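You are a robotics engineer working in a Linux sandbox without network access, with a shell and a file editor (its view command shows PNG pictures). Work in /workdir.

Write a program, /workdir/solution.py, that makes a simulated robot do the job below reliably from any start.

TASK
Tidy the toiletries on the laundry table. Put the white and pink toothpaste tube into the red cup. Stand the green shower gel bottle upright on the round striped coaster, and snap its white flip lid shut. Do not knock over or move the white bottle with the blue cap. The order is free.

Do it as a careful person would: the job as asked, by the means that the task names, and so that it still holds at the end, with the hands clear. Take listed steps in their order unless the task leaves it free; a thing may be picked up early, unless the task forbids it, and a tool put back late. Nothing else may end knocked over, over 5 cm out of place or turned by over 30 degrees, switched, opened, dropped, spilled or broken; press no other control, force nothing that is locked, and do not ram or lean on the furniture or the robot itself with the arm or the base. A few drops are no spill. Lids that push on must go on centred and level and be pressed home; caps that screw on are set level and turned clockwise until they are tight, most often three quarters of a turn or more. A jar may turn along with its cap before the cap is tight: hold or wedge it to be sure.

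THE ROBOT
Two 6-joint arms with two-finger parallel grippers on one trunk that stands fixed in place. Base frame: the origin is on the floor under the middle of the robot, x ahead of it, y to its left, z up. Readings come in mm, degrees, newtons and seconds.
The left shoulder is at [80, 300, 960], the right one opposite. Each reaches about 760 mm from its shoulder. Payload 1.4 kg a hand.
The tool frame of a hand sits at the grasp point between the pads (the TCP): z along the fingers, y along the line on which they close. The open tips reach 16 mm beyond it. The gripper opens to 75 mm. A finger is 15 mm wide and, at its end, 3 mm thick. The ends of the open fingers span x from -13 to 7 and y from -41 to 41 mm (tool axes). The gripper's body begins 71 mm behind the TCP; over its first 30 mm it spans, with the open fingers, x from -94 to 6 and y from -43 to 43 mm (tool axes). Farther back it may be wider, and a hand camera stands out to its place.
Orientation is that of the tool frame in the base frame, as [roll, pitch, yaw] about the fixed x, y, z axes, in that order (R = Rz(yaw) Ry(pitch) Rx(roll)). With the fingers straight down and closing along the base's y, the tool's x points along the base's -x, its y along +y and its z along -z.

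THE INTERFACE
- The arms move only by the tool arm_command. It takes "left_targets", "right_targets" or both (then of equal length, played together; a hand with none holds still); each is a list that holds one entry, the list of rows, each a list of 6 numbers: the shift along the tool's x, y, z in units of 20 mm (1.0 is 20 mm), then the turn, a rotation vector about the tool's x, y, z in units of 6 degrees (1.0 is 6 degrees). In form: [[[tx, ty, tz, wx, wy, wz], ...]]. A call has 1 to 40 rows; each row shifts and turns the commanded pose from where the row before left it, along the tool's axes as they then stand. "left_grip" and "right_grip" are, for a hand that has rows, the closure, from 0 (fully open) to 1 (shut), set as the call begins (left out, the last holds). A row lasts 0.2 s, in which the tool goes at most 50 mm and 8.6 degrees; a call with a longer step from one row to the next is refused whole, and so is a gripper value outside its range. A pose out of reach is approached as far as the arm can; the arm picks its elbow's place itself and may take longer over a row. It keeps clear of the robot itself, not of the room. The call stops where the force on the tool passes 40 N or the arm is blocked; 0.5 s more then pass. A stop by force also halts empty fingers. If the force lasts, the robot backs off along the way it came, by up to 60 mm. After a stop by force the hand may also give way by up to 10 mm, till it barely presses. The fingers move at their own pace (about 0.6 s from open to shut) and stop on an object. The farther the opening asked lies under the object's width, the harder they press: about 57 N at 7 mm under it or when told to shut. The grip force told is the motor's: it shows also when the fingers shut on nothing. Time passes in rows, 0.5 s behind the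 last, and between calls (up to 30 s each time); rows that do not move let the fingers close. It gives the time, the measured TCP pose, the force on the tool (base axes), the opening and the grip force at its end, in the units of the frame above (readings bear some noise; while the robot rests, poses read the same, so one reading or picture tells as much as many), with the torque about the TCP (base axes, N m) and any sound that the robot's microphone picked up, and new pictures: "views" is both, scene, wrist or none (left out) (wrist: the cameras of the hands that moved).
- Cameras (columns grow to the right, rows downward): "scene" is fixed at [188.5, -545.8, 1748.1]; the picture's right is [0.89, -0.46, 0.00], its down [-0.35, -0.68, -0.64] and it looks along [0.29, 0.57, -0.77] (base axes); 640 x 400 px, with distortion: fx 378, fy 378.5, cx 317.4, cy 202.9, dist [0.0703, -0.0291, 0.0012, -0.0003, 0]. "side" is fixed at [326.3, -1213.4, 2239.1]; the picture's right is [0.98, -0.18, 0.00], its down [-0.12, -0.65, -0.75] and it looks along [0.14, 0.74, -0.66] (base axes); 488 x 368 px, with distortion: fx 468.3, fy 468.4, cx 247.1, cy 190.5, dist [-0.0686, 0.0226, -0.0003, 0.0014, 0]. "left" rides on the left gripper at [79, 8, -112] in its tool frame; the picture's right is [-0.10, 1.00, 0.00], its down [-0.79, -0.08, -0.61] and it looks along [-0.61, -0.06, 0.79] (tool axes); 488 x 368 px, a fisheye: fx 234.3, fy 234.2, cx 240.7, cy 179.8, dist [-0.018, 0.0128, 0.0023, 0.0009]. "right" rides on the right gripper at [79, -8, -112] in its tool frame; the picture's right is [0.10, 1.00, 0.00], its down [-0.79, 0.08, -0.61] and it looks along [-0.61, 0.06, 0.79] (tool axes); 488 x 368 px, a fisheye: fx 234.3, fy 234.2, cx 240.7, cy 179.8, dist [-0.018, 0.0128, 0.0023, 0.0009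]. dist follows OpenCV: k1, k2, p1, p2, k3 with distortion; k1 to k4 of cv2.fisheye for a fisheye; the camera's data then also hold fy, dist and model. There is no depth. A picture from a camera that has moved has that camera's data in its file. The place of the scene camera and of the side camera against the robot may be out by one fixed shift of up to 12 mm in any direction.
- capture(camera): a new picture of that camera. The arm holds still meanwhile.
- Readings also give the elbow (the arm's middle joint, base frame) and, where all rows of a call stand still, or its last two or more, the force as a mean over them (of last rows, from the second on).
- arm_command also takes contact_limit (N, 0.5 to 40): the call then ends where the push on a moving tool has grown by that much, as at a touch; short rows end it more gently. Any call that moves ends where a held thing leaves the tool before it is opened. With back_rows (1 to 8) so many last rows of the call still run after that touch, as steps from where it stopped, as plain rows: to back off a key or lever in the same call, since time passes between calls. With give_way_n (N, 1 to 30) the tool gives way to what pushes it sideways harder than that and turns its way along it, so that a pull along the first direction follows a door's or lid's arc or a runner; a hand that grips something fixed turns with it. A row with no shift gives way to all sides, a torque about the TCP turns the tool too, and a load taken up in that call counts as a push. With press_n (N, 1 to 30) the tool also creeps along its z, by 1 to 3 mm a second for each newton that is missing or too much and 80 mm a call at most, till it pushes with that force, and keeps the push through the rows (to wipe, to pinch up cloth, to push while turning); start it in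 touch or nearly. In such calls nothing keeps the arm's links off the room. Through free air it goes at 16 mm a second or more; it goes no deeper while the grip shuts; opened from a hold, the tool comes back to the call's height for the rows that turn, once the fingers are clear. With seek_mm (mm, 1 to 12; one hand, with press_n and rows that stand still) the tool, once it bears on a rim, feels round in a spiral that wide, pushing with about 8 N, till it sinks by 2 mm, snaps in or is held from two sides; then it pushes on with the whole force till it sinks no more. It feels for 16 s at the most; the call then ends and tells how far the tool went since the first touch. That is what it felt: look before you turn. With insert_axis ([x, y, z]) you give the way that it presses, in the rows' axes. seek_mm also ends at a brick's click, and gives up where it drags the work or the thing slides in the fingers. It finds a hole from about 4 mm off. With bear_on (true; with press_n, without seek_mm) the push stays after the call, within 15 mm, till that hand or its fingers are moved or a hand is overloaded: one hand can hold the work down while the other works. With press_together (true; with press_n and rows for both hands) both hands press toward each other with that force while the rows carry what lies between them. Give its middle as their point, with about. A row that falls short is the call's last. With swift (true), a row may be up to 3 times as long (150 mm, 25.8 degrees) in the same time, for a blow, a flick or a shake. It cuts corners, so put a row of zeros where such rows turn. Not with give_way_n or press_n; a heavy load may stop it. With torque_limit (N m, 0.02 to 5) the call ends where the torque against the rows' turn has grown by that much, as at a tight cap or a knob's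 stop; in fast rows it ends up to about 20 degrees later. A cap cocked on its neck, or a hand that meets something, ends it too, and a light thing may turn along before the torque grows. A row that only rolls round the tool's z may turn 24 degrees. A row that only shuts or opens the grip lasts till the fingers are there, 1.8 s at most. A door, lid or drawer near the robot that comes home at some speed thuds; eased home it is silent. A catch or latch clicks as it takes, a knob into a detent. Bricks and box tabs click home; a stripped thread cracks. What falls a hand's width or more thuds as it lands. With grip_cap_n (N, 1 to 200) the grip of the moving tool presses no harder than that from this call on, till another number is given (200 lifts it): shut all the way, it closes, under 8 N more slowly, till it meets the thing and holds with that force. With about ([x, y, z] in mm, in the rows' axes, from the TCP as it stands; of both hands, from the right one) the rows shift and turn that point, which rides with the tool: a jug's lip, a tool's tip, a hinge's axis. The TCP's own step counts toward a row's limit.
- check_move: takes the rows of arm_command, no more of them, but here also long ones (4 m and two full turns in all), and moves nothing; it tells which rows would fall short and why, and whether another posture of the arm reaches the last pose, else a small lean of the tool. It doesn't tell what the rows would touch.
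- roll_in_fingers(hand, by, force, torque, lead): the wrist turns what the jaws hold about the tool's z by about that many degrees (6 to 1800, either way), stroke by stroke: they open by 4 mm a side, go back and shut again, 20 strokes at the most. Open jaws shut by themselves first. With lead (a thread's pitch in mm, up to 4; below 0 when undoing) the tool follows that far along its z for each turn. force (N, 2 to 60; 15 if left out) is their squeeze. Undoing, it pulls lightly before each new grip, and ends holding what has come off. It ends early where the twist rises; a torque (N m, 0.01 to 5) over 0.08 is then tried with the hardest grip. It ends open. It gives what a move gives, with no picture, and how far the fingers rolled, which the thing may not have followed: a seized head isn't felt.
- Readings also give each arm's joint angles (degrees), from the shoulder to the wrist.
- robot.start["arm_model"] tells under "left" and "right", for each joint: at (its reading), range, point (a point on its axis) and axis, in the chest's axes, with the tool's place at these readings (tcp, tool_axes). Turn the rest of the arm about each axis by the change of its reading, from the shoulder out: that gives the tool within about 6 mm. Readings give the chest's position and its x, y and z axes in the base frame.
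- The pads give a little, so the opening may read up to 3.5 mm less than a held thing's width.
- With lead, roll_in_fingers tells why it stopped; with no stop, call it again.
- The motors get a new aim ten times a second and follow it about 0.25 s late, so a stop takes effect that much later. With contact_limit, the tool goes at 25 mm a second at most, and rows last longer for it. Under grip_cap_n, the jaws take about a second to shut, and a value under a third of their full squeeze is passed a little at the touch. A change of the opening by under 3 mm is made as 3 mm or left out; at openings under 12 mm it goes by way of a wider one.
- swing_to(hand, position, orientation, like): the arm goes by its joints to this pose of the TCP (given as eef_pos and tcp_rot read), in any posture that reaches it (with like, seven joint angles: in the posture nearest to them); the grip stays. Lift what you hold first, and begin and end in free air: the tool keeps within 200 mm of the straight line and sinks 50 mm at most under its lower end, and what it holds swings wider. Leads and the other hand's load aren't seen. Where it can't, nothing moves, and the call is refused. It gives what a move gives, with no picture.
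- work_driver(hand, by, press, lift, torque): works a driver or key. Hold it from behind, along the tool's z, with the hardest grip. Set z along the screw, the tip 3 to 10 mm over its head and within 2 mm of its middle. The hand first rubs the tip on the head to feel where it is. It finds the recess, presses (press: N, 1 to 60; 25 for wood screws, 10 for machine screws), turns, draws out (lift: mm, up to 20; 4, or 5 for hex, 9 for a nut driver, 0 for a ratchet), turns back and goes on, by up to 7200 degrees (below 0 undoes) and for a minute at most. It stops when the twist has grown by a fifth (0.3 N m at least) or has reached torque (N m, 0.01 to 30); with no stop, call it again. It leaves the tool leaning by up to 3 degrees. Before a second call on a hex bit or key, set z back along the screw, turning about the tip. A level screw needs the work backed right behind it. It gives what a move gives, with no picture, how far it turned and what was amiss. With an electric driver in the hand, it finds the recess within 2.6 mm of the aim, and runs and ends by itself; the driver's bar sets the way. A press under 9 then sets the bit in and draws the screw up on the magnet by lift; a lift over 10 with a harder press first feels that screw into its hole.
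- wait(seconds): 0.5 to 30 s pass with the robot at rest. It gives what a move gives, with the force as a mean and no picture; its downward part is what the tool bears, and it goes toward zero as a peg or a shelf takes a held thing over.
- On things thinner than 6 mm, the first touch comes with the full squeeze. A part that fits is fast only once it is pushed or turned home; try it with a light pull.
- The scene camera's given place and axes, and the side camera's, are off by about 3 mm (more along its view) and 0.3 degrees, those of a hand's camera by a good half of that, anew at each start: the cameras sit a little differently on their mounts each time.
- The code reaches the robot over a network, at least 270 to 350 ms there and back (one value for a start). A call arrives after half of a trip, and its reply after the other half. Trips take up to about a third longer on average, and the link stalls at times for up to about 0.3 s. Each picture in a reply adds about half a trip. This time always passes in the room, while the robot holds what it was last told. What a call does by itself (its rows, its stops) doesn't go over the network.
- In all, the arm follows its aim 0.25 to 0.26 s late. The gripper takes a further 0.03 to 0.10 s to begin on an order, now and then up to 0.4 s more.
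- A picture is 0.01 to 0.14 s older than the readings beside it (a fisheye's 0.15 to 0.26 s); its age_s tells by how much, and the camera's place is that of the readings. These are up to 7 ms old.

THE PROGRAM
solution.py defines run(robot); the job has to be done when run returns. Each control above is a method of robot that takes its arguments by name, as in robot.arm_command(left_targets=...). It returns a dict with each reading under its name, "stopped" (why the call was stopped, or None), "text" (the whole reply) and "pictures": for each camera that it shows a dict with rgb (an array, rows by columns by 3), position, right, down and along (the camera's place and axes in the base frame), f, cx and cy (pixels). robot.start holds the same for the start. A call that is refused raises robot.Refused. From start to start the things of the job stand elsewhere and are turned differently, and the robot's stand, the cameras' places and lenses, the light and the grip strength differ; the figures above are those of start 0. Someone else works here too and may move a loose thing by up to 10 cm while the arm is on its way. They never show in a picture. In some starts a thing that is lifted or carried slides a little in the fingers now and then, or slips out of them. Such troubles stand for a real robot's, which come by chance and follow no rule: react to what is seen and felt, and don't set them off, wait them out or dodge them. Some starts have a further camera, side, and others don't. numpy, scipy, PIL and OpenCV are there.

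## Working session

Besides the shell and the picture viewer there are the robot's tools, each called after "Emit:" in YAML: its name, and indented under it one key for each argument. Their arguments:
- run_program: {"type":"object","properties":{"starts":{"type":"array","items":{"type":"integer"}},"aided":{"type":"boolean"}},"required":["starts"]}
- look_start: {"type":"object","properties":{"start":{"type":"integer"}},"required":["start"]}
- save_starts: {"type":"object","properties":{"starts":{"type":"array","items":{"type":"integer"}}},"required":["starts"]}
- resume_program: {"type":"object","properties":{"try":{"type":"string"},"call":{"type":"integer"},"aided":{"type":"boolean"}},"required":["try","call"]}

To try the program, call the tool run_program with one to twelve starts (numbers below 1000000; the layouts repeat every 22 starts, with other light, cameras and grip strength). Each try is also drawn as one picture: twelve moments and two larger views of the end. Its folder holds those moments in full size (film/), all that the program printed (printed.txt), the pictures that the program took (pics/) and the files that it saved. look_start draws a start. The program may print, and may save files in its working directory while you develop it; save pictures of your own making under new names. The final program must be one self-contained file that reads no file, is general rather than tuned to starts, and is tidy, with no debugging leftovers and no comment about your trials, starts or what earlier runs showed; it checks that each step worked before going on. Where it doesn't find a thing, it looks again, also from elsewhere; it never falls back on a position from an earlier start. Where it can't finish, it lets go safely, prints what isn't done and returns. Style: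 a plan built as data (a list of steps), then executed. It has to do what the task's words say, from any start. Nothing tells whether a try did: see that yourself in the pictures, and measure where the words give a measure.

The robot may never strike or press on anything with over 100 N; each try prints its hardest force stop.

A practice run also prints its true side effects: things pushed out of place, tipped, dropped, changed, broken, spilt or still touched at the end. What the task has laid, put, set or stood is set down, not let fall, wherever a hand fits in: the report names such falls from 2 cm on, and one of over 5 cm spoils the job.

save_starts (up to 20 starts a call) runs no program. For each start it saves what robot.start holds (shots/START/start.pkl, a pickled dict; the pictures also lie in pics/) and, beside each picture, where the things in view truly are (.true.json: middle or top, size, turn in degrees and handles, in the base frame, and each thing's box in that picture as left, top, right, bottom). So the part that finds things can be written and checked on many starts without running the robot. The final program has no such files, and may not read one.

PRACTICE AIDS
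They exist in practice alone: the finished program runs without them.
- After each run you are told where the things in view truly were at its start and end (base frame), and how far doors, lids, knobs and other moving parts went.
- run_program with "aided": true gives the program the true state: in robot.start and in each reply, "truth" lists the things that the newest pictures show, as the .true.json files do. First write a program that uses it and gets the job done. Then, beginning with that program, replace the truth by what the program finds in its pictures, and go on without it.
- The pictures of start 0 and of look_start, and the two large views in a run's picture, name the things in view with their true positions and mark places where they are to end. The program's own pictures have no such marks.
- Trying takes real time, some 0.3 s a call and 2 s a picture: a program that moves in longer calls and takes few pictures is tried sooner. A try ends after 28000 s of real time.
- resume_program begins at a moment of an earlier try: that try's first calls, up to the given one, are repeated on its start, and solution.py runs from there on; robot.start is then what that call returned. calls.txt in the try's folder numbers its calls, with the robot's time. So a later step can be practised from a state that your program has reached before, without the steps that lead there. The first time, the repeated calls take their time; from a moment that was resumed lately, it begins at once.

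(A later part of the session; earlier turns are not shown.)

```bash
cd /workdir && cat src/3_view.py src/4_arm.py
```

```text
# ---------------------------------------------------------------- pictures

TELLING = (GREEN, RED, GLAZE, PINK, BLUE, STRIPED)      # colours that tell a thing from its surroundings
# How much of an edge of each colour is usually found. The cup's glaze mirrors the table.
CRISPNESS = {WHITE: 0.45, GREEN: 0.65, RED: 0.9, GLAZE: 0.28, PINK: 0.47, BLUE: 0.9, DARK: 0.62}


def told_pose(picture):
    axes = np.column_stack([picture[k] for k in ("right", "down", "along")])
    return pose(picture["position"], Rotation.from_matrix(axes).as_matrix())


class View:
    """One picture, sorted into colours, with its camera's pose and the arms that may be in its way."""

    def __init__(self, picture, camera, arms):
        self.lens, self.pose = picture, camera
        self.balls, self.radii = map(np.concatenate, zip(*(arm.balls(arm.pose, arm.opening) for arm in arms)))
        self.balls, self.radii = self.balls[self.radii > 20], self.radii[self.radii > 20]

        rgb = np.asarray(picture["rgb"], np.float32)
        some = rgb[::3, ::3].reshape(-1, 3)
        light = some.mean(1)
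        pale = (np.ptp(some, axis=1) < 0.35 * some.max(1)) & (light >= np.percentile(light, 55))
        white = np.median(some[pale], 0) if pale.any() else np.float32(180)
        self.rgb = cv2.GaussianBlur(rgb / white, (0, 0), 0.6)
        top = self.rgb.max(-1)
        r, g, b = np.moveaxis(self.rgb, -1, 0) / (top + 0.06)
        vivid = np.ptp(self.rgb, axis=-1) / (top + 0.06)
        green, blue = ramp(g - np.maximum(r, b), 0.15, 0.35), ramp(b - np.maximum(r, g), 0.15, 0.35)
        red = ramp(r - g, 0.35, 0.5) * ramp(b - g, 0.08, 0.02)
        self.colours = {
            WHITE: ramp(top, 0.3, 0.42) * ramp(vivid, 0.25, 0.12),
            GREEN: green,
            RED: red,
            GLAZE: red,
            PINK: ramp(r - g, 0.08, 0.2) * ramp(r - g, 0.62, 0.52)
            * ramp((b - g + 0.02) / (abs(r - g) + 0.05), -0.1, 0.2),
            BLUE: blue,
            DARK: ramp(top, 0.55, 0.35) * (1 - np.maximum(green, blue)),
            STRIPED: np.maximum(self.stripes(2.5), self.stripes(6)),
        }
        self.blurred = {colour: cv2.blur(share, (3, 3)) for colour, share in self.colours.items()}
        self.blurred[PINK] = cv2.dilate(self.colours[PINK], np.ones((3, 3), np.uint8))
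        hands = ramp(top, 0.33, 0.25) * ramp(vivid, 0.45, 0.3)
        cabinet = ramp(g - b, 0.17, 0.22) * ramp(r - g, 0.1, 0.15) * ramp(r - g, 0.5, 0.42)
        self.blind = np.maximum(hands, cv2.morphologyEx(cabinet, cv2.MORPH_OPEN, np.ones((9, 9), np.uint8)))

    def stripes(self, blur):
        """Where the picture is full of contrast and, on the whole, of a warm brown."""
        mean = cv2.GaussianBlur(self.rgb, (0, 0), blur)
        top = mean.max(-1) + 0.06
        r, g, b = np.moveaxis(mean, -1, 0) / top
        contrast = cv2.GaussianBlur(np.linalg.norm(self.rgb - mean, axis=-1), (0, 0), blur) / top
        return (ramp(abs(r - g - 0.21), 0.14, 0.08) * ramp(abs(g - b - 0.17), 0.13, 0.07)
                * ramp(contrast, 0.08, 0.13))

    @property
    def eye(self):
        return self.pose[:3, 3]

    def pixels(self, points):
        x, y, z = np.moveaxis((points - self.eye) @ self.pose[:3, :3], -1, 0)
        k = self.lens["dist"]
        if self.lens["model"] == "fisheye":
            r = np.hypot(x, y) + 1e-9
            angle = np.arctan2(r, z)
            gain = angle * np.polyval([k[3], k[2], k[1], k[0], 1], angle ** 2) / r
            u, v, outside = x * gain, y * gain, angle > 1.1
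        else:
            x, y = x / np.maximum(z, 1), y / np.maximum(z, 1)
            r2 = x * x + y * y
            gain = np.polyval([k[4], k[1], k[0], 1], r2)
            u = x * gain + 2 * k[2] * x * y + k[3] * (r2 + 2 * x * x)
            v = y * gain + 2 * k[3] * x * y + k[2] * (r2 + 2 * y * y)
            outside = r2 > 1.6
        uv = np.stack([self.lens["f"] * u + self.lens["cx"], self.lens["fy"] * v + self.lens["cy"]], -1)
        return np.where(outside[..., None], -99, uv).astype(np.float32)

    @staticmethod
    def read(image, pixels, outside=0):
        return cv2.remap(image, pixels[..., 0], pixels[..., 1], cv2.INTER_LINEAR, borderValue=outside)

    def pixel_size(self, points):
        return np.linalg.norm(points - self.eye, axis=-1) / self.lens["f"]

    def shows(self, points, things=(), own=None):
        """Which of the points lie in the picture, hidden neither by the things nor by an arm."""
        uv = self.pixels(points)
        free = ((uv > 1) & (uv < np.array(self.rgb.shape[1::-1]) - 2)).all(1)
        ray = points - self.eye
        along = np.clip((self.balls - self.eye) @ ray.T / (ray ** 2).sum(1), 0, 1)
        miss = np.linalg.norm(self.eye + along[..., None] * ray - self.balls[:, None], axis=-1)
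        free &= (miss > self.radii[:, None]).all(0)
        for shape, T in (part for thing in things for part in thing.parts()):
            if shape is not own and free.any():
                back = inverse(T)
                free[free] = ~shape.hides(apply(back, self.eye), apply(back, points[free]))
        return free

    def edges(self, thing, things, reach, only=None):
        """Looks for the thing's edges within reach pixels of where its pose puts them.

        Gives the points, their outward normals, and for each: by how many pixels the picture's
        edge lies farther out, how sure that is, its length in pixels as far as it shows, and how
        sure such an edge usually is.
        """
        found = []
        for shape, T in thing.parts():
            if only in (None, shape):
                points, out, colour, length = shape.outline(apply(inverse(T), self.eye))
                points, out = apply(T, points), out @ T[:3, :3].T
                keep = (colour != WHITE) | (reach <= 4)
                keep[keep] = self.shows(points[keep], things, shape)
                found.append((points[keep], out[keep], colour[keep], length[keep]))
        points, out, colour, length = map(np.concatenate, zip(*found))
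        if not len(points):
            return points, out, length, length, length, length
        size = self.pixel_size(points)
        ladder = np.arange(-reach - 2, reach + 2.1, 0.5)
        uv = self.pixels(points[:, None] + ladder[:, None] * (out * size[:, None])[:, None])
        rgb, blind = self.read(self.rgb, uv), self.read(self.blind, uv, 1)
        own, usual = np.zeros_like(blind), np.zeros(len(points))
        for c in np.unique(colour):
            own[colour == c], usual[colour == c] = self.read(self.colours[c], uv[colour == c]), CRISPNESS[c]

        white = (colour == WHITE)[:, None]
        step = np.linalg.norm(rgb[:, 5:-3] - rgb[:, 3:-5], axis=-1)
        sure = (np.maximum(own[:, 1:-7], own[:, 2:-6])
                * np.where(white, 1, 1 - np.minimum(own[:, 7:-1], own[:, 8:]))
                * (1 - np.maximum(blind[:, 7:-1], blind[:, 8:]))
                * np.where(white, 0.6 * ramp(step, 0.012, 0.07), ramp(step, 0.03, 0.12)))
        sure = sure[:, 1:-1] * (step[:, 1:-1] >= step[:, :-2]) * (step[:, 1:-1] > step[:, 2:])
        ladder, n = ladder[5:-5], np.arange(len(points))
        best = np.argmax(sure * np.sqrt(step[:, 1:-1]) / (1 + (1.5 * ladder / reach) ** 2), 1)
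        a, b, c = (step[n, best + i] for i in range(3))
        off = ladder[best] + 0.25 * np.clip((a - c) / np.minimum(a - 2 * b + c, -1e-9), -1, 1)
        shown = 1 - blind[:, blind.shape[1] // 2 + 3]
        return points, out, off, sure[n, best], length / size * shown, usual

    def match(self, thing, things, only=None):
        """Pixels of the thing's outline that the picture bears out, and how many it should."""
        points, _, off, sure, length, usual = self.edges(thing, things, 3, only)
        slack = np.hypot(0.8, 1.0 / self.pixel_size(points))
        return np.array([length @ (sure * np.exp(-0.5 * (off / slack) ** 2)), length @ usual])

    def colour_match(self, thing, things):
        """Pixels of the thing's coloured faces that have their colour, and all that should show."""
        sums = np.zeros(2)
        for shape, T in thing.parts():
            facing = (shape.normal * unit(apply(inverse(T), self.eye) - shape.centre)).sum(1)
            k = np.flatnonzero((facing > 0.3) & np.isin(shape.colour, TELLING))[::3]
            k = k[self.shows(apply(T, shape.centre[k]), things, shape)]
            if len(k):
                points = apply(T, shape.centre[k])
                uv = self.pixels(points)[None]
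                area = 3 * shape.area[k] * facing[k] / self.pixel_size(points) ** 2
                area = area * (1 - self.read(self.blind, uv, 1)[0])
                sums += area @ self.read(self.colours[shape.colour[k[0]]], uv)[0], area.sum()
        return sums


def edge_equations(view, thing, things, reach):
    """What the view says about the thing: normal equations over the steps of both poses."""
    points, out, off, sure, length, _ = view.edges(thing, things, reach)
    size = view.pixel_size(points)
    weight = (sure * np.minimum(length, 6) / 12 / (0.5 ** 2 + (0.5 / size) ** 2)
              / (1 + (off / (0.3 * reach)) ** 2) * min(1, (4 / reach) ** 2))
    slope = np.c_[out, np.cross(points - thing.place, out),
                  -out, -np.cross(points - view.eye, out)] / size[:, None]
    return slope.T @ (slope * weight[:, None]), slope.T @ (weight * off)


# ---------------------------------------------------------------- the arms

BASES = {"left": np.array([60.0, 300, 960]), "right": np.array([60.0, -300, 960])}
SHOULDER, UPPER_ARM, FOREARM, WRIST_LINK = 20.0, 264.0, 252.2, 74.0
ELBOW_BEND = 13.76 * RAD                        # the elbow's reading when the arm is straight
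WRIST_TO_TCP = np.array([44.0, 0, 166.4])
JOINT_RANGES = np.array([[-100, -88, 21.5, -87.5, -87.5, -117], [100, 118, 175, 87.5, 87.5, 117]]) * RAD
ROOM_WORTH = np.array([1, 1, 0.6, 1, 1, 1])     # near the stretch, the elbow's degrees add little reach
STIFFNESS = np.array([80, 80, 80, 10, 10, 10]) * 1000.0         # of the joints, N mm a radian
MOST_WIND_UP = 16 * RAD                         # beyond this a joint counts as blocked
LINK_RADIUS = 40.0
FRICTION = 0.3 * RAD                            # a joint stops about this short of its command
STICKS_WITHIN = 40.0                            # near the stretch, the tool may stick this far off
FULLY_OPEN = 75.0
FINGERTIP = np.array([6.0, 0, 16])              # the lowest edge of the shut fingers
FINGER_FLANK = np.array([7.0, 0, 2])            # a point on their flat underside
OPEN_TIPS = np.array([(x, y, 16.0) for x in (-13, 7) for y in (-41, 41)])

# Balls (x, y, z, radius) that cover a finger (y counted from its pad) and the rest of the hand.
FINGER_BALLS = np.array([(-3, 2, 9, 9), (-6, 6, -8, 11), (-7, 11, -28, 13), (-28, 9, -28, 12),
                         (-8, 16, -52, 15), (-35, 16, -52, 15), (-60, 15, -55, 15), (-82, 15, -58, 14)])
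HAND_BALLS = np.array([(x, y, -88, 22) for x in (-14, -44, -74) for y in (-23, 23)]
                      + [(-44, 0, z, 34) for z in (-125, -165, -205)]
                      + [(20, 0, -125, 12), (50, 0, -125, 12), (87, 0, -124, 23)])


def joint_angles(side, T):
    """Joint angles (radians) for poses of the tool; out of reach, the arm is straight."""
    wrist = T[..., :3, 3] - T[..., :3, :3] @ WRIST_TO_TCP - BASES[side]
    x, z = T[..., :3, 0], T[..., :3, 2]
    ahead = unit(wrist * [1, 1, 0])
    sideways = np.arcsin(np.clip((z * np.cross(UP, ahead)).sum(-1), -1, 1))
    pitch = (np.arctan2((z * ahead).sum(-1), z[..., 2]) + np.pi / 3) % (2 * np.pi) - np.pi / 3
    out = (wrist * ahead).sum(-1) - SHOULDER - WRIST_LINK * np.sin(pitch)
    high = wrist[..., 2] - WRIST_LINK * np.cos(pitch)
    far = np.hypot(out, high)

    def corner(a, b, opposite):
        return np.arccos(np.clip((a * a + b * b - opposite ** 2) / (2 * a * b), -1, 1))

    shoulder = np.arctan2(out, high) - corner(UPPER_ARM, far, FOREARM)
    elbow = np.pi - corner(UPPER_ARM, FOREARM, far) + ELBOW_BEND
    unrolled = ahead * np.cos(pitch)[..., None] - UP * np.sin(pitch)[..., None]
    roll = np.arctan2((x * np.cross(z, unrolled)).sum(-1), (x * unrolled).sum(-1))
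    angles = [bearing(ahead) * RAD, shoulder, elbow, pitch - shoulder - elbow, sideways, roll]
    return np.stack(angles, -1)


def skeleton(side, angles):
    """For joint angles: a point on each joint's axis, the axes, and the tool's pose."""
    heading, shoulder, elbow, nod, sideways, roll = np.moveaxis(angles, -1, 0)[..., None]
    ahead = np.concatenate([np.cos(heading), np.sin(heading), 0 * heading], -1)
    across = np.cross(UP, ahead)

    def along(pitch):
        return ahead * np.sin(pitch) + UP * np.cos(pitch)

    pitch = shoulder + elbow + nod
    points = list(itertools.accumulate([
        BASES[side] + 0 * ahead, SHOULDER * ahead, UPPER_ARM * along(shoulder),
        FOREARM * along(shoulder + elbow - ELBOW_BEND), WRIST_LINK * along(pitch), 0 * ahead]))
    z = along(pitch) * np.cos(sideways) + across * np.sin(sideways)
    unrolled = along(pitch + np.pi / 2)
    x = unrolled * np.cos(roll) + np.cross(z, unrolled) * np.sin(roll)
    axes = np.stack([x, np.cross(z, x), z], -1)
    return (np.stack(points, -2), np.stack([UP + 0 * z, across, across, across, -unrolled, z], -2),
            pose(points[-1] + axes @ WRIST_TO_TCP, axes))


def links(points):
    """Middles of balls along the upper arm and the forearm."""
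    part = np.linspace(0, 1, 6)[:, None]
    return np.concatenate([points[..., i, None, :] * (1 - part) + points[..., i + 1, None, :] * part
                           for i in (1, 2)], -2)


def levers(side, T, point):
    """The torque on each joint for each newton that this point of the tool lifts."""
    points, axes, _ = skeleton(side, joint_angles(side, T))
    place = T[..., :3, :3] @ point + T[..., :3, 3]
    return np.cross(axes, place[..., None, :] - points)[..., 2]


class Arm:
    """One arm. Its poses are true ones: the readings with the estimated errors taken out."""

    def __init__(self, robot, side):
        self.robot, self.side, self.base = robot, side, BASES[side]
        self.home = pose(self.base + [200, 0, 170], pointing(-self.base[1] / 15, 50))
        self.errors = np.zeros(9)               # offsets of the six joints, then a fixed shift
        self.rest = np.zeros(6)                 # what these left unexplained at the last look
        self.held, self.grip = None, None       # the thing in the hand and its pose in the tool
        self.lift = 0.0                         # upward force that the command is set to exert
        self.clicked = False                    # whether a click has been heard
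        self.adrift = False                     # whether a stop has left the command only roughly known
        self.take(robot.start)
        self.command = self.reading             # the pose that the arm was last told to take
        self.mount = inverse(self.reading) @ told_pose(robot.start["pictures"][side])

    def take(self, reply):
        self.reply = reply
        self.reading = pose(reply[self.side + "_eef_pos"], turn("xyz", reply[self.side + "_tcp_rot"]))
        self.opening = reply[self.side + "_opening"]
        self.clicked |= "click" in str(reply.get("heard"))

    def model(self):
        angles = joint_angles(self.side, self.reading) + self.errors[:6]
        points, axes, tool = skeleton(self.side, angles)
        return points + self.errors[6:], axes, shifted(tool, self.errors[6:])

    def first_doubt(self):
        """Covariance of the errors: the wrist is degrees off, yet the tool's first place is good."""
        points, axes, tool = self.model()
        mix = np.diag(np.r_[np.array([0.6, 0.6, 0.7, 2.6, 2.2, 2.6]) * RAD, 2.5, 2.5, 2.5])
        mix[6:, :6] = -np.cross(axes, tool[:3, 3] - points).T @ mix[:6, :6]
        return mix @ mix.T

    @property
    def pose(self):
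        return nudged(self.model()[2], self.rest)

    @property
    def weight(self):
        return self.held.kind["weight"] if self.held else 0.0

    def angles_for(self, T, lift=0.0):
        """The joint angles to ask for so that the tool truly comes to T, exerting this lift.

        The joints are springs: they have to be wound up by the torque that they are to give.
        """
        point = FINGERTIP if self.held is None else apply(self.grip, self.held.kind["middle"] * UP)
        T = shifted(nudged(T, -self.rest), -self.errors[6:])
        return (joint_angles(self.side, T) - self.errors[:6]
                + lift * levers(self.side, T, point) / STIFFNESS)

    def leeway(self, T, lift=0.0):
        """For poses of the tool: the least room that is left in any joint, in degrees."""
        angles = self.angles_for(T, lift)
        room = np.minimum(angles - JOINT_RANGES[0], JOINT_RANGES[1] - angles) / RAD
        return (room * ROOM_WORTH).min(-1)

    def balls(self, T, opening):
        """Middles and radii of balls that cover fingers, hand and arm, for poses of the tool."""
        finger = FINGER_BALLS + [0, opening / 2, 0, 0]
        hand = np.concatenate([finger, finger * [1, -1, 1, 1], HAND_BALLS])
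        points, axes, _ = skeleton(self.side, joint_angles(self.side, T))
        motor = points[..., 4:5, :] + 68 * axes[..., 4:5, :]
        middles = np.concatenate([placed(T, hand[:, :3]), motor, links(points)], -2)
        return middles, np.r_[hand[:, 3], np.full(middles.shape[-2] - len(hand), LINK_RADIUS)]

    def send(self, way, stride=25.0, lift=None, trim=None, **options):
        """Sends the tool through these poses, while the lift changes evenly to a new one.

        Gives the reason if the move ended early.
        """
        poses = [self.pose]
        for goal in way:
            poses += list(between(poses[-1], goal, stride, stride / 4))
        lift = self.weight if lift is None else lift
        poses += [poses[-1]] * (int(abs(lift - self.lift) / 2) + 2 - len(poses))
        lifts = np.linspace(self.lift, lift, len(poses))[:, None]
        angles = self.angles_for(np.array(poses), lifts)
        if trim is None:
            trim = np.clip(angles[-1] - angles[max(len(angles) - 3, 0)], -FRICTION, FRICTION)
        self.lift = lift
        return self.play(skeleton(self.side, np.clip(angles[1:] + trim, *JOINT_RANGES))[2], **options)

    def play(self, aims, still=1, opening=None, **options):
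        """Leads the command through these poses, in rows; gives the reason if that ended early."""
        poses = [self.command]
        for aim in aims:
            poses += list(between(poses[-1], aim, 45, 8))
        poses = np.array(poses + [poses[-1]] * still)
        steps = inverse(poses[:-1]) @ poses[1:]
        twists = Rotation.from_matrix(steps[:, :3, :3]).as_rotvec(degrees=True)
        rows = np.c_[steps[:, :3, 3] / 20, twists / 6].round(6).tolist()
        if opening is not None:
            options[self.side + "_grip"] = float(np.clip(1 - opening / FULLY_OPEN, 0, 1))
        for first in range(0, len(rows), 40):
            reply = self.robot.arm_command(**{self.side + "_targets": [rows[first:first + 40]]}, **options)
            self.take(reply)
            if reply["stopped"] or "out of reach" in reply["text"]:
                self.lift, self.adrift = 0.0 if reply["stopped"] else self.lift, True
                self.command = skeleton(self.side, self.angles_for(self.pose, self.lift))[2]
                return reply["stopped"] or "a pose is out of reach"
        self.command = poses[-1]
        return None

    def move(self, way, **options):
        """Like send, but a stop is trouble, unless the soft arm has merely stuck close to its goal."""
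        stopped = self.send(way, **options)
        if stopped and not ("blocked" in stopped and effort(self.pose, way[-1]) < STICKS_WITHIN):
            raise Trouble(f"the {self.side} arm stopped: {stopped}")

    def anchor(self):
        """In free air after a stop: gives the arm its command outright, so that it is known again."""
        if self.adrift:
            with suppress(self.robot.Refused):
                angles = Rotation.from_matrix(self.command[:3, :3]).as_euler("xyz", degrees=True)
                self.take(self.robot.swing_to(hand=self.side, position=self.command[:3, 3].tolist(),
                                              orientation=angles.tolist(),
                                              like=list(self.reply[self.side + "_joint angles"])))
                self.adrift = bool(self.reply["stopped"])

    def settle(self, goal, within=2.0):
        """Takes out what friction has left between the tool, in free air, and its goal."""
        for _ in range(3):
            if effort(self.pose, goal) > within:
                lag = self.angles_for(goal) - self.angles_for(self.pose)
                told = joint_angles(self.side, self.command) - self.angles_for(goal, self.lift)
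                self.move([goal], trim=np.clip(told + 0.8 * lag, -4 * FRICTION, 4 * FRICTION))

    def fingers(self, opening, **options):
        """Opens or shuts the fingers while the arm stands still."""
        self.play([], still=5, opening=opening, **options)
```

```bash
cd /workdir && cat src/5_world.py src/6_ways.py
```

```text
# ---------------------------------------------------------------- what is where

STANDS = spread(40, 40, 0.5, 0.3, 0.3, 40)      # how freely a thing that rests is first fitted
LOOSE = spread(25, 25, 6, 10, 10, 25)           # the same for one that lies or leans
SET_DOWN = spread(6, 6, 1, 0.7, 0.7, 8)
HELD = spread(6, 6, 8, 5, 5, 8)
WANDER = spread(1, 1, 0, 0, 0, 1.5)             # doubt added to a resting thing at each look
ARM_REST = spread(1.6, 1.6, 1.6, 0.4, 0.4, 0.4)    # error of a hand that joint offsets don't explain
SEARCH_GRID = np.stack(np.meshgrid(np.arange(280, 1020, 6.0), np.arange(-640, 560, 6.0), [0.0]), -1)[:, :, 0]


class FixedCamera:
    def __init__(self, name, picture):
        self.name, self.pose, self.mount = name, told_pose(picture), pose()


class World:
    """A Kalman filter over the poses of the things and fixed cameras and the arms' joint offsets."""

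    def __init__(self, robot):
        self.robot = robot
        self.arms = {side: Arm(robot, side) for side in BASES}
        self.things = {name: Thing(name) for name in KINDS}
        self.cameras = [FixedCamera(name, picture) for name, picture in robot.start["pictures"].items()
                        if name not in BASES]
        nodes = [*self.cameras, *self.arms.values(), *self.things.values()]
        sizes = [9 if isinstance(node, Arm) else 6 for node in nodes]
        self.slot = dict(zip(nodes, np.split(np.arange(sum(sizes)), np.cumsum(sizes))))
        self.doubt = np.eye(sum(sizes))
        self.moved = np.zeros(sum(sizes))       # how far the present look has shifted the estimates
        for camera in self.cameras:
            self.forget(camera, spread(3.5, 3.5, 3.5, 0.35, 0.35, 0.35))
        for one, other in itertools.product(self.cameras, repeat=2):
            self.doubt[self.slot[one][:3], self.slot[other][:3]] += 6.0 ** 2
        for arm in self.arms.values():
            self.doubt[np.ix_(self.slot[arm], self.slot[arm])] = arm.first_doubt()
        self.views = {}

    def forget(self, node, variances):
        k = self.slot[node]
        self.doubt[k, :] = self.doubt[:, k] = self.moved[k] = 0
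        self.doubt[k, k] = variances

    @property
    def known(self):
        return [thing for thing in self.things.values() if thing.pose is not None]

    def holder(self, thing):
        return next((arm for arm in self.arms.values() if arm.held is thing), None)

    def release(self, arm):
        """Notes that the hand no longer holds its thing, which then rests on what is under it."""
        thing, arm.held, cup = arm.held, None, self.things["cup"]
        thing.pose = arm.pose @ arm.grip
        if thing.lean > 10 or cup.pose is not None and np.hypot(*(thing.place - cup.place)[:2]) < 45:
            self.forget(thing, HELD)
        else:
            yaw = turn("z", bearing(thing.pose[:3, 0]))
            thing.pose = self.supported(thing, pose([*thing.place[:2], TABLE], yaw))
            self.forget(thing, SET_DOWN)
        return thing

    def drop_denied(self):
        for thing in self.known:
            if thing.seen < 0:
                thing.pose = None

    def look(self, *arms, pictures=None):
        """Takes in new pictures from the fixed cameras and from the hands of these arms."""
        sources = {**{camera.name: camera for camera in self.cameras}, **{arm.side: arm for arm in arms}}
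        pictures = pictures or {name: self.robot.capture(camera=name)["pictures"][name] for name in sources}
        for arm in arms:
            arm.reading = told_pose(pictures[arm.side]) @ inverse(arm.mount)
        self.views = {source: View(pictures[name], source.pose @ source.mount,
                                   [arm for arm in self.arms.values() if arm is not source])
                      for name, source in sources.items()}

        for thing in self.known:
            arm = self.holder(thing)
            if arm:
                thing.pose = arm.pose @ arm.grip
                self.forget(thing, HELD)
            else:
                self.doubt[self.slot[thing], self.slot[thing]] += WANDER
        for arm in arms:
            if self.doubt[self.slot[arm][5], self.slot[arm][5]] > (2 * RAD) ** 2:
                self.align(arm)
        self.fuse((8, 6, 4, 3))
        for thing in [*self.things.values(), *(t for t in self.things.values() if t.pose is None)]:
            if (thing.pose is None or self.holder(thing) or self.verdict(thing) < 1) and self.search(thing):
                self.fuse((6, 4, 3))
        self.doubt, self.moved = self.fuse((3,)), 0 * self.moved
        for thing in self.known:
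            thing.seen = self.verdict(thing)
            arm = self.holder(thing)
            if arm:
                arm.grip = inverse(arm.pose) @ thing.pose
        bottle = self.things["bottle"]
        if bottle.pose is not None and bottle.seen > 0 and bottle.lid != 0:
            self.read_lid(bottle)

    def match(self, thing, only=None):
        return sum(view.match(thing, self.known, only) for view in self.views.values())

    def merit(self, thing, only=None):
        """How much more speaks for the thing's pose than against it, in pixels of outline."""
        good, due = self.match(thing, only)
        return good - 0.45 * due

    def verdict(self, thing):
        """1 if the pictures bear out the thing's pose, -1 if they deny it, 0 if they leave it open."""
        good, due = self.match(thing)
        right, area = sum(view.colour_match(thing, self.known) for view in self.views.values())
        if good > 0.5 * due + 8:
            return int(right > 0.45 * area - 5)
        return -1 if good < 0.25 * due - 8 or right < 0.2 * area - 10 else 0

    def fit(self, thing, start, freedom, reaches):
        """Fits the thing alone, from this pose; gives its merit there."""
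        thing.pose = start
        for reach in reaches:
            H, g = np.diag(1 / freedom), -difference(thing.pose, start) / freedom
            for view in self.views.values():
                more_H, more_g = edge_equations(view, thing, self.known, reach)
                H, g = H + more_H[:6, :6], g + more_g[:6]
            thing.pose = nudged(thing.pose, np.linalg.solve(H, g))
        return self.merit(thing)

    def search(self, thing):
        """Searches for a better pose of the thing, near the old one first; tells whether it found one."""
        before, best = thing.pose, None
        least = -np.inf if before is None else self.merit(thing) + 18
        postures = [] if self.holder(thing) else list(thing.postures())
        for guesses in (list(self.near_guesses(thing)), self.table_guesses(thing, postures[:1], STANDS),
                        self.table_guesses(thing, postures[1:], LOOSE)):
            for start, freedom in guesses:
                merit = self.fit(thing, start, freedom, (12, 8, 5, 4, 3))
                if before is not None:
                    merit -= np.linalg.norm(thing.place - before[:3, 3]) / 12
                if merit > least and self.verdict(thing) > 0:
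                    least, best = merit, (thing.pose, freedom, self.match(thing))
            if best and best[2][0] > 0.75 * best[2][1] + 10:
                break
        thing.pose = best[0] if best else before
        if best:
            self.forget(thing, best[1])
        return bool(best)

    def near_guesses(self, thing):
        """Poses into which the thing may have slid or swung in the hand, or settled in the cup."""
        arm, cup = self.holder(thing), self.things["cup"]
        if arm:
            sure = self.verdict(thing) > 0
            for slide, swing in itertools.product(range(0, 49, 12), range(-96, 97, 12)):
                if abs(swing) <= (12 if sure else 36 if slide else 96):
                    yield arm.pose @ pose(axes=turn("y", swing)) @ backed(arm.grip, slide), HELD
        elif thing.name == "tube" and thing.pose is not None and cup.pose is not None:
            yaw = bearing(thing.pose[:3, 1]) - 90
            for toward, lean in [(0, 0), *((toward, 16) for toward in range(0, 360, 60))]:
                foot = turn("z", toward) @ [-lean / 2, 0, 5 + lean / 4]
                yield pose(cup.place + foot, turn("zyz", [yaw - toward, lean, toward])), HELD

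    def table_guesses(self, thing, groups, freedom):
        """Poses from these groups, at the places where the thing's colours best fit the pictures."""
        peaks = []
        for group in groups:
            scores = [sum(weight * view.read(view.blurred[colour],
                                             view.pixels(SEARCH_GRID + apply(group[0], spot)))
                          for *spot, colour, weight in thing.kind["clues"]).clip(0)
                      for view in self.views.values()]
            score = 0.6 * np.max(scores, 0) + 0.4 * np.mean(scores, 0)
            for _ in range(4 if len(groups) == 1 else 1):
                at = np.unravel_index(score.argmax(), score.shape)
                peaks.append((score[at], SEARCH_GRID[at], group))
                score[np.linalg.norm(SEARCH_GRID - SEARCH_GRID[at], axis=-1) < 45] = 0
        peaks.sort(key=lambda peak: -peak[0])
        for value, place, group in peaks[:7]:
            if value > max(0.15, 0.45 * peaks[0][0]):
                yield from ((self.supported(thing, shifted(T, place)), freedom) for T in group)

    def supported(self, thing, T):
        """A pose on the table, raised if the coaster is under it."""
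        coaster = self.things["coaster"]
        if thing is coaster or coaster.pose is None or np.hypot(*(T[:2, 3] - coaster.place[:2])) > 45:
            return T
        return shifted(T, COASTER_TOP * UP)

    def align(self, arm):
        """Roughly finds the joint offsets of an arm whose camera may still be degrees off."""
        view, freedom, tried = self.views[arm], spread(8, 8, 8, 4, 4, 4), []
        told = view.pose
        for x, y in ((0, 0), (4, 0), (-4, 0), (0, 4), (0, -4)):
            view.pose = told @ pose(axes=turn("xy", [x, y]))
            for reach in (24, 20, 14, 10, 6, 4, 3):
                H, g = np.diag(1 / freedom), -difference(view.pose, told) / freedom
                for thing in self.known:
                    more_H, more_g = edge_equations(view, thing, self.known, reach)
                    H, g = H + more_H[6:, 6:], g + more_g[6:]
                view.pose = nudged(view.pose, np.linalg.solve(H, g))
            tried.append((sum(view.match(thing, self.known)[0] for thing in self.known), view.pose))
        view.pose = max(tried, key=lambda t: t[0])[1]

    def fuse(self, reaches):
        """Fits all poses and offsets to the views together; gives the doubt that is then left."""
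        size = len(self.doubt)
        arms = [source for source in self.views if isinstance(source, Arm)]
        slot = {**self.slot, **{view: self.slot[source] for source, view in self.views.items()},
                **{self.views[arm]: size + 6 * i + np.arange(6) for i, arm in enumerate(arms)}}
        prior = np.linalg.inv(self.doubt)
        for reach in reaches:
            H, g = np.zeros((size + 6 * len(arms),) * 2), np.zeros(size + 6 * len(arms))
            H[:size, :size], g[:size] = prior, -prior @ self.moved
            for view, thing in itertools.product(self.views.values(), self.known):
                k = np.r_[slot[thing], slot[view]]
                more_H, more_g = edge_equations(view, thing, self.known, reach)
                H[np.ix_(k, k)] += more_H
                g[k] += more_g
            for arm in arms:
                view, (points, axes, tool) = self.views[arm], arm.model()
                k = np.r_[slot[arm], slot[view]]
                slope = np.c_[np.r_[np.cross(axes, view.eye - points).T, axes.T], np.eye(6, 3), -np.eye(6)]
                H[np.ix_(k, k)] += slope.T @ (slope / ARM_REST[:, None])
                g[k] += slope.T @ (difference(view.pose, tool @ arm.mount) / ARM_REST)
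            step = np.linalg.solve(H, g)
            self.moved += step[:size]
            for node in [*self.cameras, *self.known, *self.views.values()]:
                node.pose = nudged(node.pose, step[slot[node]])
            for arm in self.arms.values():
                arm.errors = arm.errors + step[slot[arm]]
        for arm in arms:
            arm.rest = difference(self.views[arm].pose @ inverse(arm.mount), arm.model()[2])
        return np.linalg.inv(H)[:size, :size]

    def read_lid(self, bottle):
        """Finds on which side the lid is hinged and how far it is open."""
        first, tried = bottle.pose, []
        for flip in (0, 180):
            bottle.pose = first @ pose(axes=turn("z", flip))
            labels = self.merit(bottle, SHAPES["gel"])
            for bottle.lid in range(5, 125, 5):
                tried.append((labels + self.merit(bottle, SHAPES["lid"]), bottle.pose, bottle.lid))
        _, bottle.pose, bottle.lid = max(tried, key=lambda t: t[0])


# ---------------------------------------------------------------- finding a way

class Room:
    """Tells how clear a pose is and finds ways between poses."""

    def __init__(self, world):
        self.world, self.random = world, np.random.default_rng(1)
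        self.first_places = {}
        self.note_table()

    def note_table(self):
        """Takes the corners of the table's part in use from where the things were first seen."""
        self.first_places = {**{thing: thing.place for thing in self.world.known}, **self.first_places}
        places = np.array([*self.first_places.values()]).reshape(-1, 3)
        self.low, self.high = places.min(0, initial=1000), places.max(0, initial=-1000)

    def free(self, spots, thing):
        """Which of these spots lie on the table, well clear of all but this thing."""
        inside = ((spots > self.low - 12) & (spots < self.high + 12))[..., :2].all(-1)
        gaps = [other.distance(spots) for other in self.world.known if other is not thing]
        return inside & (np.min(gaps, 0) > 50)

    def furniture(self, points):
        """Distance to the zones beside, behind and above the work."""
        x, y, z = np.moveaxis(points, -1, 0)
        ends = [apply(thing.pose, z * UP)[1] for thing in self.world.known for z in (0, 160)
                if not self.world.holder(thing)]
        left = max(420, self.high[1] + 130, max(ends, default=0) + 90)
        right = min(-385, self.low[1] - 115, min(ends, default=0) - 90)
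        return np.min([left - y, 890 - x,
                       np.maximum.reduce([y - right, 340 - x, z - 1180]),
                       np.maximum.reduce([left - 100 - y, 240 - x, 1285 - z]),
                       np.maximum(690 - x, 1285 - z)], 0)

    def clearance(self, arm, tools, opening, load=None, ignore=None, underway=False):
        """For poses of the tool: how far the arm and its load (thing, grip) keep from all else.

        Underway, the other arm counts where it is. At work it will be at home, and the fingers
        may come close to the table.
        """
        middles, radii = arm.balls(tools, opening)
        if load is not None:
            ignore, grip = load
            skin = placed(tools, apply(grip, ignore.skin()))
            middles = np.concatenate([middles, skin], -2)
            radii = np.r_[radii, np.zeros(skin.shape[-2])]
        coaster = self.world.things["coaster"]
        ground = middles[..., 2] - TABLE + 5
        if coaster.pose is not None:
            ground = np.minimum(ground, coaster.distance(middles))
        if not underway:
            ground[..., :2 * len(FINGER_BALLS)] += 25
        gaps = [thing.distance(middles) for thing in self.world.known if thing not in (ignore, coaster)]
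        other = next(other for other in self.world.arms.values() if other is not arm)
        centres, sizes = other.balls(other.pose if underway else other.home, FULLY_OPEN)
        gaps.append((cdist(middles.reshape(-1, 3), centres) - sizes - 10).min(1).reshape(ground.shape))
        return (np.min([ground, self.furniture(middles), *gaps], 0) - radii).min(-1)

    def stopovers(self, arm, start, goal):
        """Poses that a way from start to goal might pass through; a load stays over the table."""
        ends, count, draw = np.array([start, goal]), 60, self.random.uniform
        near = [shifted(backed(ends, back), up * UP) for back in (0, 60) for up in (0, 40, 110)][1:]
        line = between(start, goal, 5, 2)
        some = line[self.random.integers(len(line), size=count)]
        places = some[:, :3, 3] + draw([-130, -130, 0], [60, 130, 0], (count, 3))
        places[:, 2] += 230 * draw(0, 1, count) ** 2
        heading = bearing(places - arm.base) + draw(-35, 35, count)
        if arm.held is None:
            axes = pointing(heading, draw(10, 70, count))
        else:
            axes = turn("z", (heading - bearing(some[:, :3, 1]) + 90)[:, None]) @ some[:, :3, :3]
        poses = np.concatenate([*near, pose(places, axes)])
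        nearest = -np.inf if arm.held is None else min(self.low[0], *ends[:, 0, 3]) - 15
        return poses[(np.hypot(*(poses[:, :2, 3] - arm.base[:2]).T) > 170) & (poses[:, 0, 3] > nearest)]

    def way(self, arm, goal, opening):
        """Poses that lead the tool to the goal, as clear of everything as can be had."""
        ends, load = np.array([arm.pose, goal]), arm.held and (arm.held, arm.grip)

        def spare(poses):
            return (self.clearance(arm, poses, opening, load, underway=True),
                    arm.leeway(poses, arm.weight))

        def passable(poses, margin):
            (gap, leeway), away = spare(poses), effort(poses[:, None], ends)
            return ((gap > (end_gaps - 2 + 0.2 * away).min(1, initial=margin))
                    & (leeway > (end_leeway - 0.5 + 0.03 * away).min(1, initial=2)))

        end_gaps, end_leeway = spare(ends)
        for margin in (28, 28, 18, 18, 10, 10):
            nodes = self.stopovers(arm, *ends)
            nodes = np.concatenate([ends, nodes[passable(nodes, margin)]])
            height = np.maximum(nodes[:, 2, 3] - ends[:, 2, 3].min(), 0) * (load is not None)
            cost = effort(nodes[:, None], nodes) * (1 + np.add.outer(height, height) / 150) + 30
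            path = cheapest_path(cost, lambda a, b: passable(between(*nodes[[a, b]], 12, 4), margin).all())
            if path:
                return list(nodes[path])
        raise Trouble(f"no clear way for the {arm.side} arm")


def cheapest_path(cost, is_open):
    """The nodes after node 0, up to node 1, on the cheapest path whose legs are all open."""
    shut, opened = 1e6, set()
    while True:
        total, onward = dijkstra(cost, indices=1, return_predecessors=True)
        if total[0] >= shut:
            return None
        path = [0]
        while path[-1] != 1:
            path.append(onward[path[-1]])
        for a, b in sorted(set(zip(path, path[1:])) - opened):
            if not is_open(a, b):
                cost[a, b] = cost[b, a] = shut
                break
            opened.add((a, b))
        else:
            return path[1:]
```

```bash
cd /workdir && cat src/7_choices.py
```

```text
# ---------------------------------------------------------------- where to grip, where to let go

Aims = namedtuple("Aims", "final entry cost")           # poses of a thing; it comes in by entry
Carry = namedtuple("Carry", "cost arm grasp")
Release = namedtuple("Release", "cost final entry")     # poses of the tool
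STAND_OFF = 65.0                                        # the hand comes and goes straight this far
HOVER = 25.0
NEAR = 14.0                                             # a pose this near needs no new look
HANDY = np.array([470.0, 0, TABLE])                     # both hands can turn every way near here
FOLDED = 20                                             # a lid open no wider can be pressed from above
LID_FRONT = np.array([0, -12, 187.5])                   # where the fingers meet the folded lid
YAWS = pose(axes=turn("z", np.arange(0, 360, 10)[:, None]))


def aims_at(arm, places, options):
    """Aims for an upright thing, turned any way, at or under these places.

    An option is (lean, shift, depth, rise, price): leaning and shifted toward the arm, to spare
    its reach, the foot ends depth under the place and comes in from rise over it.
    """
    places = np.reshape(places, (-1, 3))
    ahead, aims = pose(places, turn("z", bearing(places - arm.base)[:, None]))[:, None], []
    for lean, shift, depth, rise, price in options:
        T = (ahead @ pose([-shift, 0, 0], turn("y", -lean)) @ YAWS).reshape(-1, 4, 4)
        aims.append((backed(T, depth), backed(T, -rise), np.full(len(T), float(price))))
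    return Aims(*map(np.concatenate, zip(*aims)))


def on_coaster(room, arm, thing):
    return aims_at(arm, room.world.things["coaster"].place + COASTER_TOP * UP,
                   [(0, 0, 0, HOVER, 0), (0, 9, 0, HOVER, 15), (4, 9, 0, HOVER, 30)])


def in_cup(room, arm, thing):
    return aims_at(arm, room.world.things["cup"].place + CUP_RIM * UP,
                   [(0, 0, 81, 42, 0), (8, 5, 81, 42, 4), (15, 10, 80, 42, 10), (15, 10, 80, 24, 25),
                    (22, 12, 71, 25, 37), (0, 0, 68, 35, 30), (30, 12, 60, 28, 60)])


def right_below(room, arm, thing):
    spot = np.r_[thing.place[:2], TABLE]
    rise = np.clip(thing.place[2] - TABLE, 8, HOVER)
    return aims_at(arm, spot, [(0, 0, 0, rise, 0 if room.free(spot, thing) else np.inf)])


def stood_handy(room, arm, thing):
    x, y = grid(np.arange(room.low[0], room.high[0], 35), np.arange(room.low[1], room.high[1], 35))
    spots = np.stack([x, y, TABLE + 0 * x], -1)
    spots = spots[room.free(spots, thing) & (np.linalg.norm(spots - thing.place, axis=1) > 20)]
    spots = spots[np.linalg.norm(spots - HANDY, axis=1).argsort()[:40]]
    aims = aims_at(arm, spots, [(0, 0, 0, HOVER, 0)])
    return aims._replace(cost=np.linalg.norm(aims.final[:, :3, 3] - HANDY, axis=1) / 10)


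def standing_grasps(thing):
    """Poses of the tool in which its fingers can shut on the thing, and what speaks against each."""
    heights, deeper = ((158,), 8) if thing.name == "bottle" else ((112, 124), 0)
    heading, dip, height = grid(np.arange(0, 360, 10.0), np.arange(0, 65, 7.5), heights)
    tools = backed(pose(apply(thing.pose, np.outer(height, UP)), pointing(heading, dip)), -deeper)
    askew = np.degrees(np.arccos(np.clip(abs(tools[:, :3, 1] @ thing.pose[:3, 1]), 0, 1)))
    if thing.name == "bottle":
        return tools, 12 * ramp(askew, 35, 10) + abs(dip - 25) / 5
    cost = askew / 2 + abs(dip - 25) / 5 + (height - 112) / 4
    return tools[askew < 36], cost[askew < 36]


def lying_grasps(room, thing):
    """The same for the top of a thing that lies, with the open tips just over the table.

    Fingers that come askew turn the thing into line as they shut.
    """
    flip, slant, tilt, askew = grid((0, 180), range(-60, 61, 10), range(-24, 25, 6), (-28, -14, 0, 14, 28))
    top = apply(thing.pose, thing.kind["top"] * UP)
    axes = pointing(bearing(thing.pose[:3, 2]) + askew, 90) @ turn("zyx", np.c_[flip, slant, tilt])
    tips, coaster = placed(pose(top, axes), OPEN_TIPS), room.world.things["coaster"]
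    ground = TABLE + (0 if coaster.pose is None else COASTER_TOP * (coaster.distance(tips) < 8))
    back = np.maximum((ground + 1 - tips[..., 2]).max(1), 0) / -axes[:, 2, 2]
    tools = backed(pose(top, axes), back[:, None])
    wide, deep = SHAPES[thing.kind["parts"][0]].half(thing.kind["top"])
    bite = (top[2] - placed(tools, OPEN_TIPS * [1, 0, 1])[..., 2].min(1)
            - (wide - deep) * abs(np.sin(tilt * RAD)))
    cost = abs(slant) / 10 + abs(tilt) / 2 + abs(askew) / 3 + 20 * ramp(bite, 11, 4)
    return tools[bite > 4], cost[bite > 4]


def tightness(leeway, gap):
    """What speaks against poses that leave little leeway or clearance."""
    return np.where((leeway > 1.5) & (gap > 6),
                    25 * ramp(leeway, 15, 0) ** 2 + 40 * ramp(gap, 35, 5) ** 2, np.inf)


def detour(start, poses):
    """What speaks against going to these poses rather than staying at the start."""
    way = effort(start, poses)
    return way / 25 + 5 * ramp(way, NEAR, 2 * NEAR)


def best_release(room, arm, thing, grip, aims, start, limit=np.inf):
    """The best way to bring the thing, so held, to one of the aims, or None."""
    final, entry, best = aims.final @ inverse(grip), aims.entry @ inverse(grip), None
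    ways = np.array([final, entry, backed(final, STAND_OFF)])
    leeway = arm.leeway(ways, np.array([0, thing.kind["weight"], 0])[:, None, None]).min(0)
    cost = aims.cost + detour(start, entry)
    at_least = cost + tightness(leeway, np.inf)
    for k in np.array_split(at_least.argsort()[:150], 6):
        k = k[at_least[k] < limit]
        if len(k):
            gap = np.minimum(room.clearance(arm, ways[:, k], 60, ignore=thing).min(0),
                             room.clearance(arm, shifted(entry[k], 30 * UP), 0, (thing, grip)))
            total = cost[k] + tightness(leeway[k], gap)
            if total.min() < limit:
                limit, n = total.min(), k[total.argmin()]
                best = Release(limit, final[n], entry[n])
    return best


def best_carry(room, thing, goal):
    """The best arm and grasp with which to bring the thing to its goal, or None."""
    best, limit = None, np.inf
    tools, own_cost = standing_grasps(thing)
    ways = np.array([tools, shifted(tools, HOVER * UP), backed(tools, STAND_OFF)])
    for arm in room.world.arms.values():
        leeway = arm.leeway(ways, np.array([0, thing.kind["weight"], 0])[:, None, None]).min(0)
        k, aims = np.flatnonzero(leeway > 0), goal(room, arm, thing)
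        if not len(k) or not len(aims.cost):
            continue
        gap = room.clearance(arm, ways[:, k], FULLY_OPEN, ignore=thing).min(0)
        cost = own_cost[k] + tightness(leeway[k], gap) + detour(arm.pose, ways[2, k])
        for grasp, so_far in zip(tools[k[cost.argsort()]], np.sort(cost)):
            if so_far >= limit:
                break
            grip = inverse(grasp) @ thing.pose
            release = best_release(room, arm, thing, grip, aims, grasp, limit - so_far)
            if release:
                limit = so_far + release.cost
                best = Carry(limit, arm, grasp)
    return best


def lid_arc(bottle, axes, angles):
    """Poses of the tool whose fingertips lie on the outside of the lid at these angles."""
    tips = apply(bottle.pose, [HINGE + turn("x", -angle) @ [0, -29, 7.4] for angle in angles])
    return pose(tips[:, None] - axes @ FINGERTIP, axes)


def cheapest(options):
    """The arm and the pose of least cost, from (arm, poses, costs) for each arm."""
    arm, poses, cost = min(options, key=lambda option: option[2].min(initial=np.inf))
    if cost.min(initial=np.inf) == np.inf:
        raise Trouble("no arm reaches it")
    return arm, poses[cost.argmin()]


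def hoist_arc(thing, low, high):
    """Poses of the tool from low to high that swing a lying thing's top up about its foot."""
    arc, foot = between(low, high, np.inf, np.inf, least=24), np.r_[thing.place[:2], TABLE]
    radius = np.linspace(*np.linalg.norm([low[:3, 3] - foot, high[:3, 3] - foot], axis=1), len(arc))
    return pose(foot + radius[:, None] * unit(arc[:, :3, 3] - foot), arc[:, :3, :3])


def hoists(room, thing):
    """For each arm: pairs of poses, to grip a lying thing's top and to hold it upright, and their costs."""
    low, own_cost = lying_grasps(room, thing)
    ways = np.array([low, backed(low, STAND_OFF)])
    high = pose([*thing.place[:2], TABLE + thing.kind["top"]],
                pointing(*grid(np.arange(0, 360, 15), (15, 30, 45, 60))))
    twist = np.degrees(np.arccos(np.clip(low[:, :3, 1] @ high[:, :3, 1].T, -1, 1)))
    for arm in room.world.arms.values():
        middles, radii = arm.balls(low, FULLY_OPEN)
        palm = (thing.distance(middles) - radii)[:, 2 * len(FINGER_BALLS):].min(1) + 5
        gap = np.minimum(room.clearance(arm, ways, FULLY_OPEN, ignore=thing).min(0), palm)
        grip = own_cost + tightness(arm.leeway(ways).min(0), gap) + detour(arm.pose, ways[1])
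        hold = tightness(arm.leeway(shifted(high, HOVER * UP), thing.kind["weight"]),
                         room.clearance(arm, high, 50, ignore=thing))
        cost = grip[:, None] + hold + np.where(twist < 80, twist / 3, np.inf)
        i, j = np.unravel_index(cost.argsort(None)[:100], cost.shape)
        arcs = np.array([hoist_arc(thing, *pair)[3::4] for pair in zip(low[i], high[j])])
        passing = tightness(arm.leeway(arcs).min(1), room.clearance(arm, arcs, 50, ignore=thing).min(1))
        yield arm, np.stack([low[i], high[j]], 1), cost[i, j] + passing / 2


def folds(room, bottle):
    """For each arm: poses behind the open lid from which to fold it down, and their costs."""
    aside, dip = grid(np.arange(-60, 61, 10.0), np.arange(15, 61, 5.0))
    for arm in room.world.arms.values():
        axes = pointing(bearing(bottle.place - arm.base) + aside, dip)
        low, high = lid_arc(bottle, axes, [0, bottle.lid])
        start = shifted(high, 35 * bottle.pose[:3, :3] @ turn("x", -bottle.lid) @ UP)
        ways = np.array([low, high, start, shifted(high, HOVER * UP)])
        tight = tightness(arm.leeway(ways).min(0), room.clearance(arm, ways, 0, ignore=bottle).min(0))
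        yield arm, start, tight + abs(dip - 30) / 5 + detour(arm.pose, start)


def presses(room, bottle):
    """For each arm: poses in which the shut fingers lie flat on the lid's front rim, and their costs.

    The wrist can press hardest with the hand turned far aside.
    """
    for arm in room.world.arms.values():
        heading = bearing(bottle.place - arm.base) + np.arange(-65, 66, 2.5)
        from_hinge = -np.cos((heading - bearing(bottle.pose[:3, 1])) * RAD)
        axes = pointing(heading, 1 + 4 * from_hinge)
        touch = pose(apply(bottle.pose, LID_FRONT) - axes @ FINGER_FLANK, axes)
        ways = np.array([touch, shifted(touch, HOVER * UP)])
        leeway = np.minimum(arm.leeway(ways).min(0), arm.leeway(touch, -30) + 2)
        tight = tightness(leeway, room.clearance(arm, ways, 0, ignore=bottle).min(0))
        strength = MOST_WIND_UP / abs(levers(arm.side, touch, FINGER_FLANK) / STIFFNESS).max(-1)
        yield arm, touch, (tight + detour(arm.pose, ways[1])) / 5 - strength + 2 * from_hinge
```

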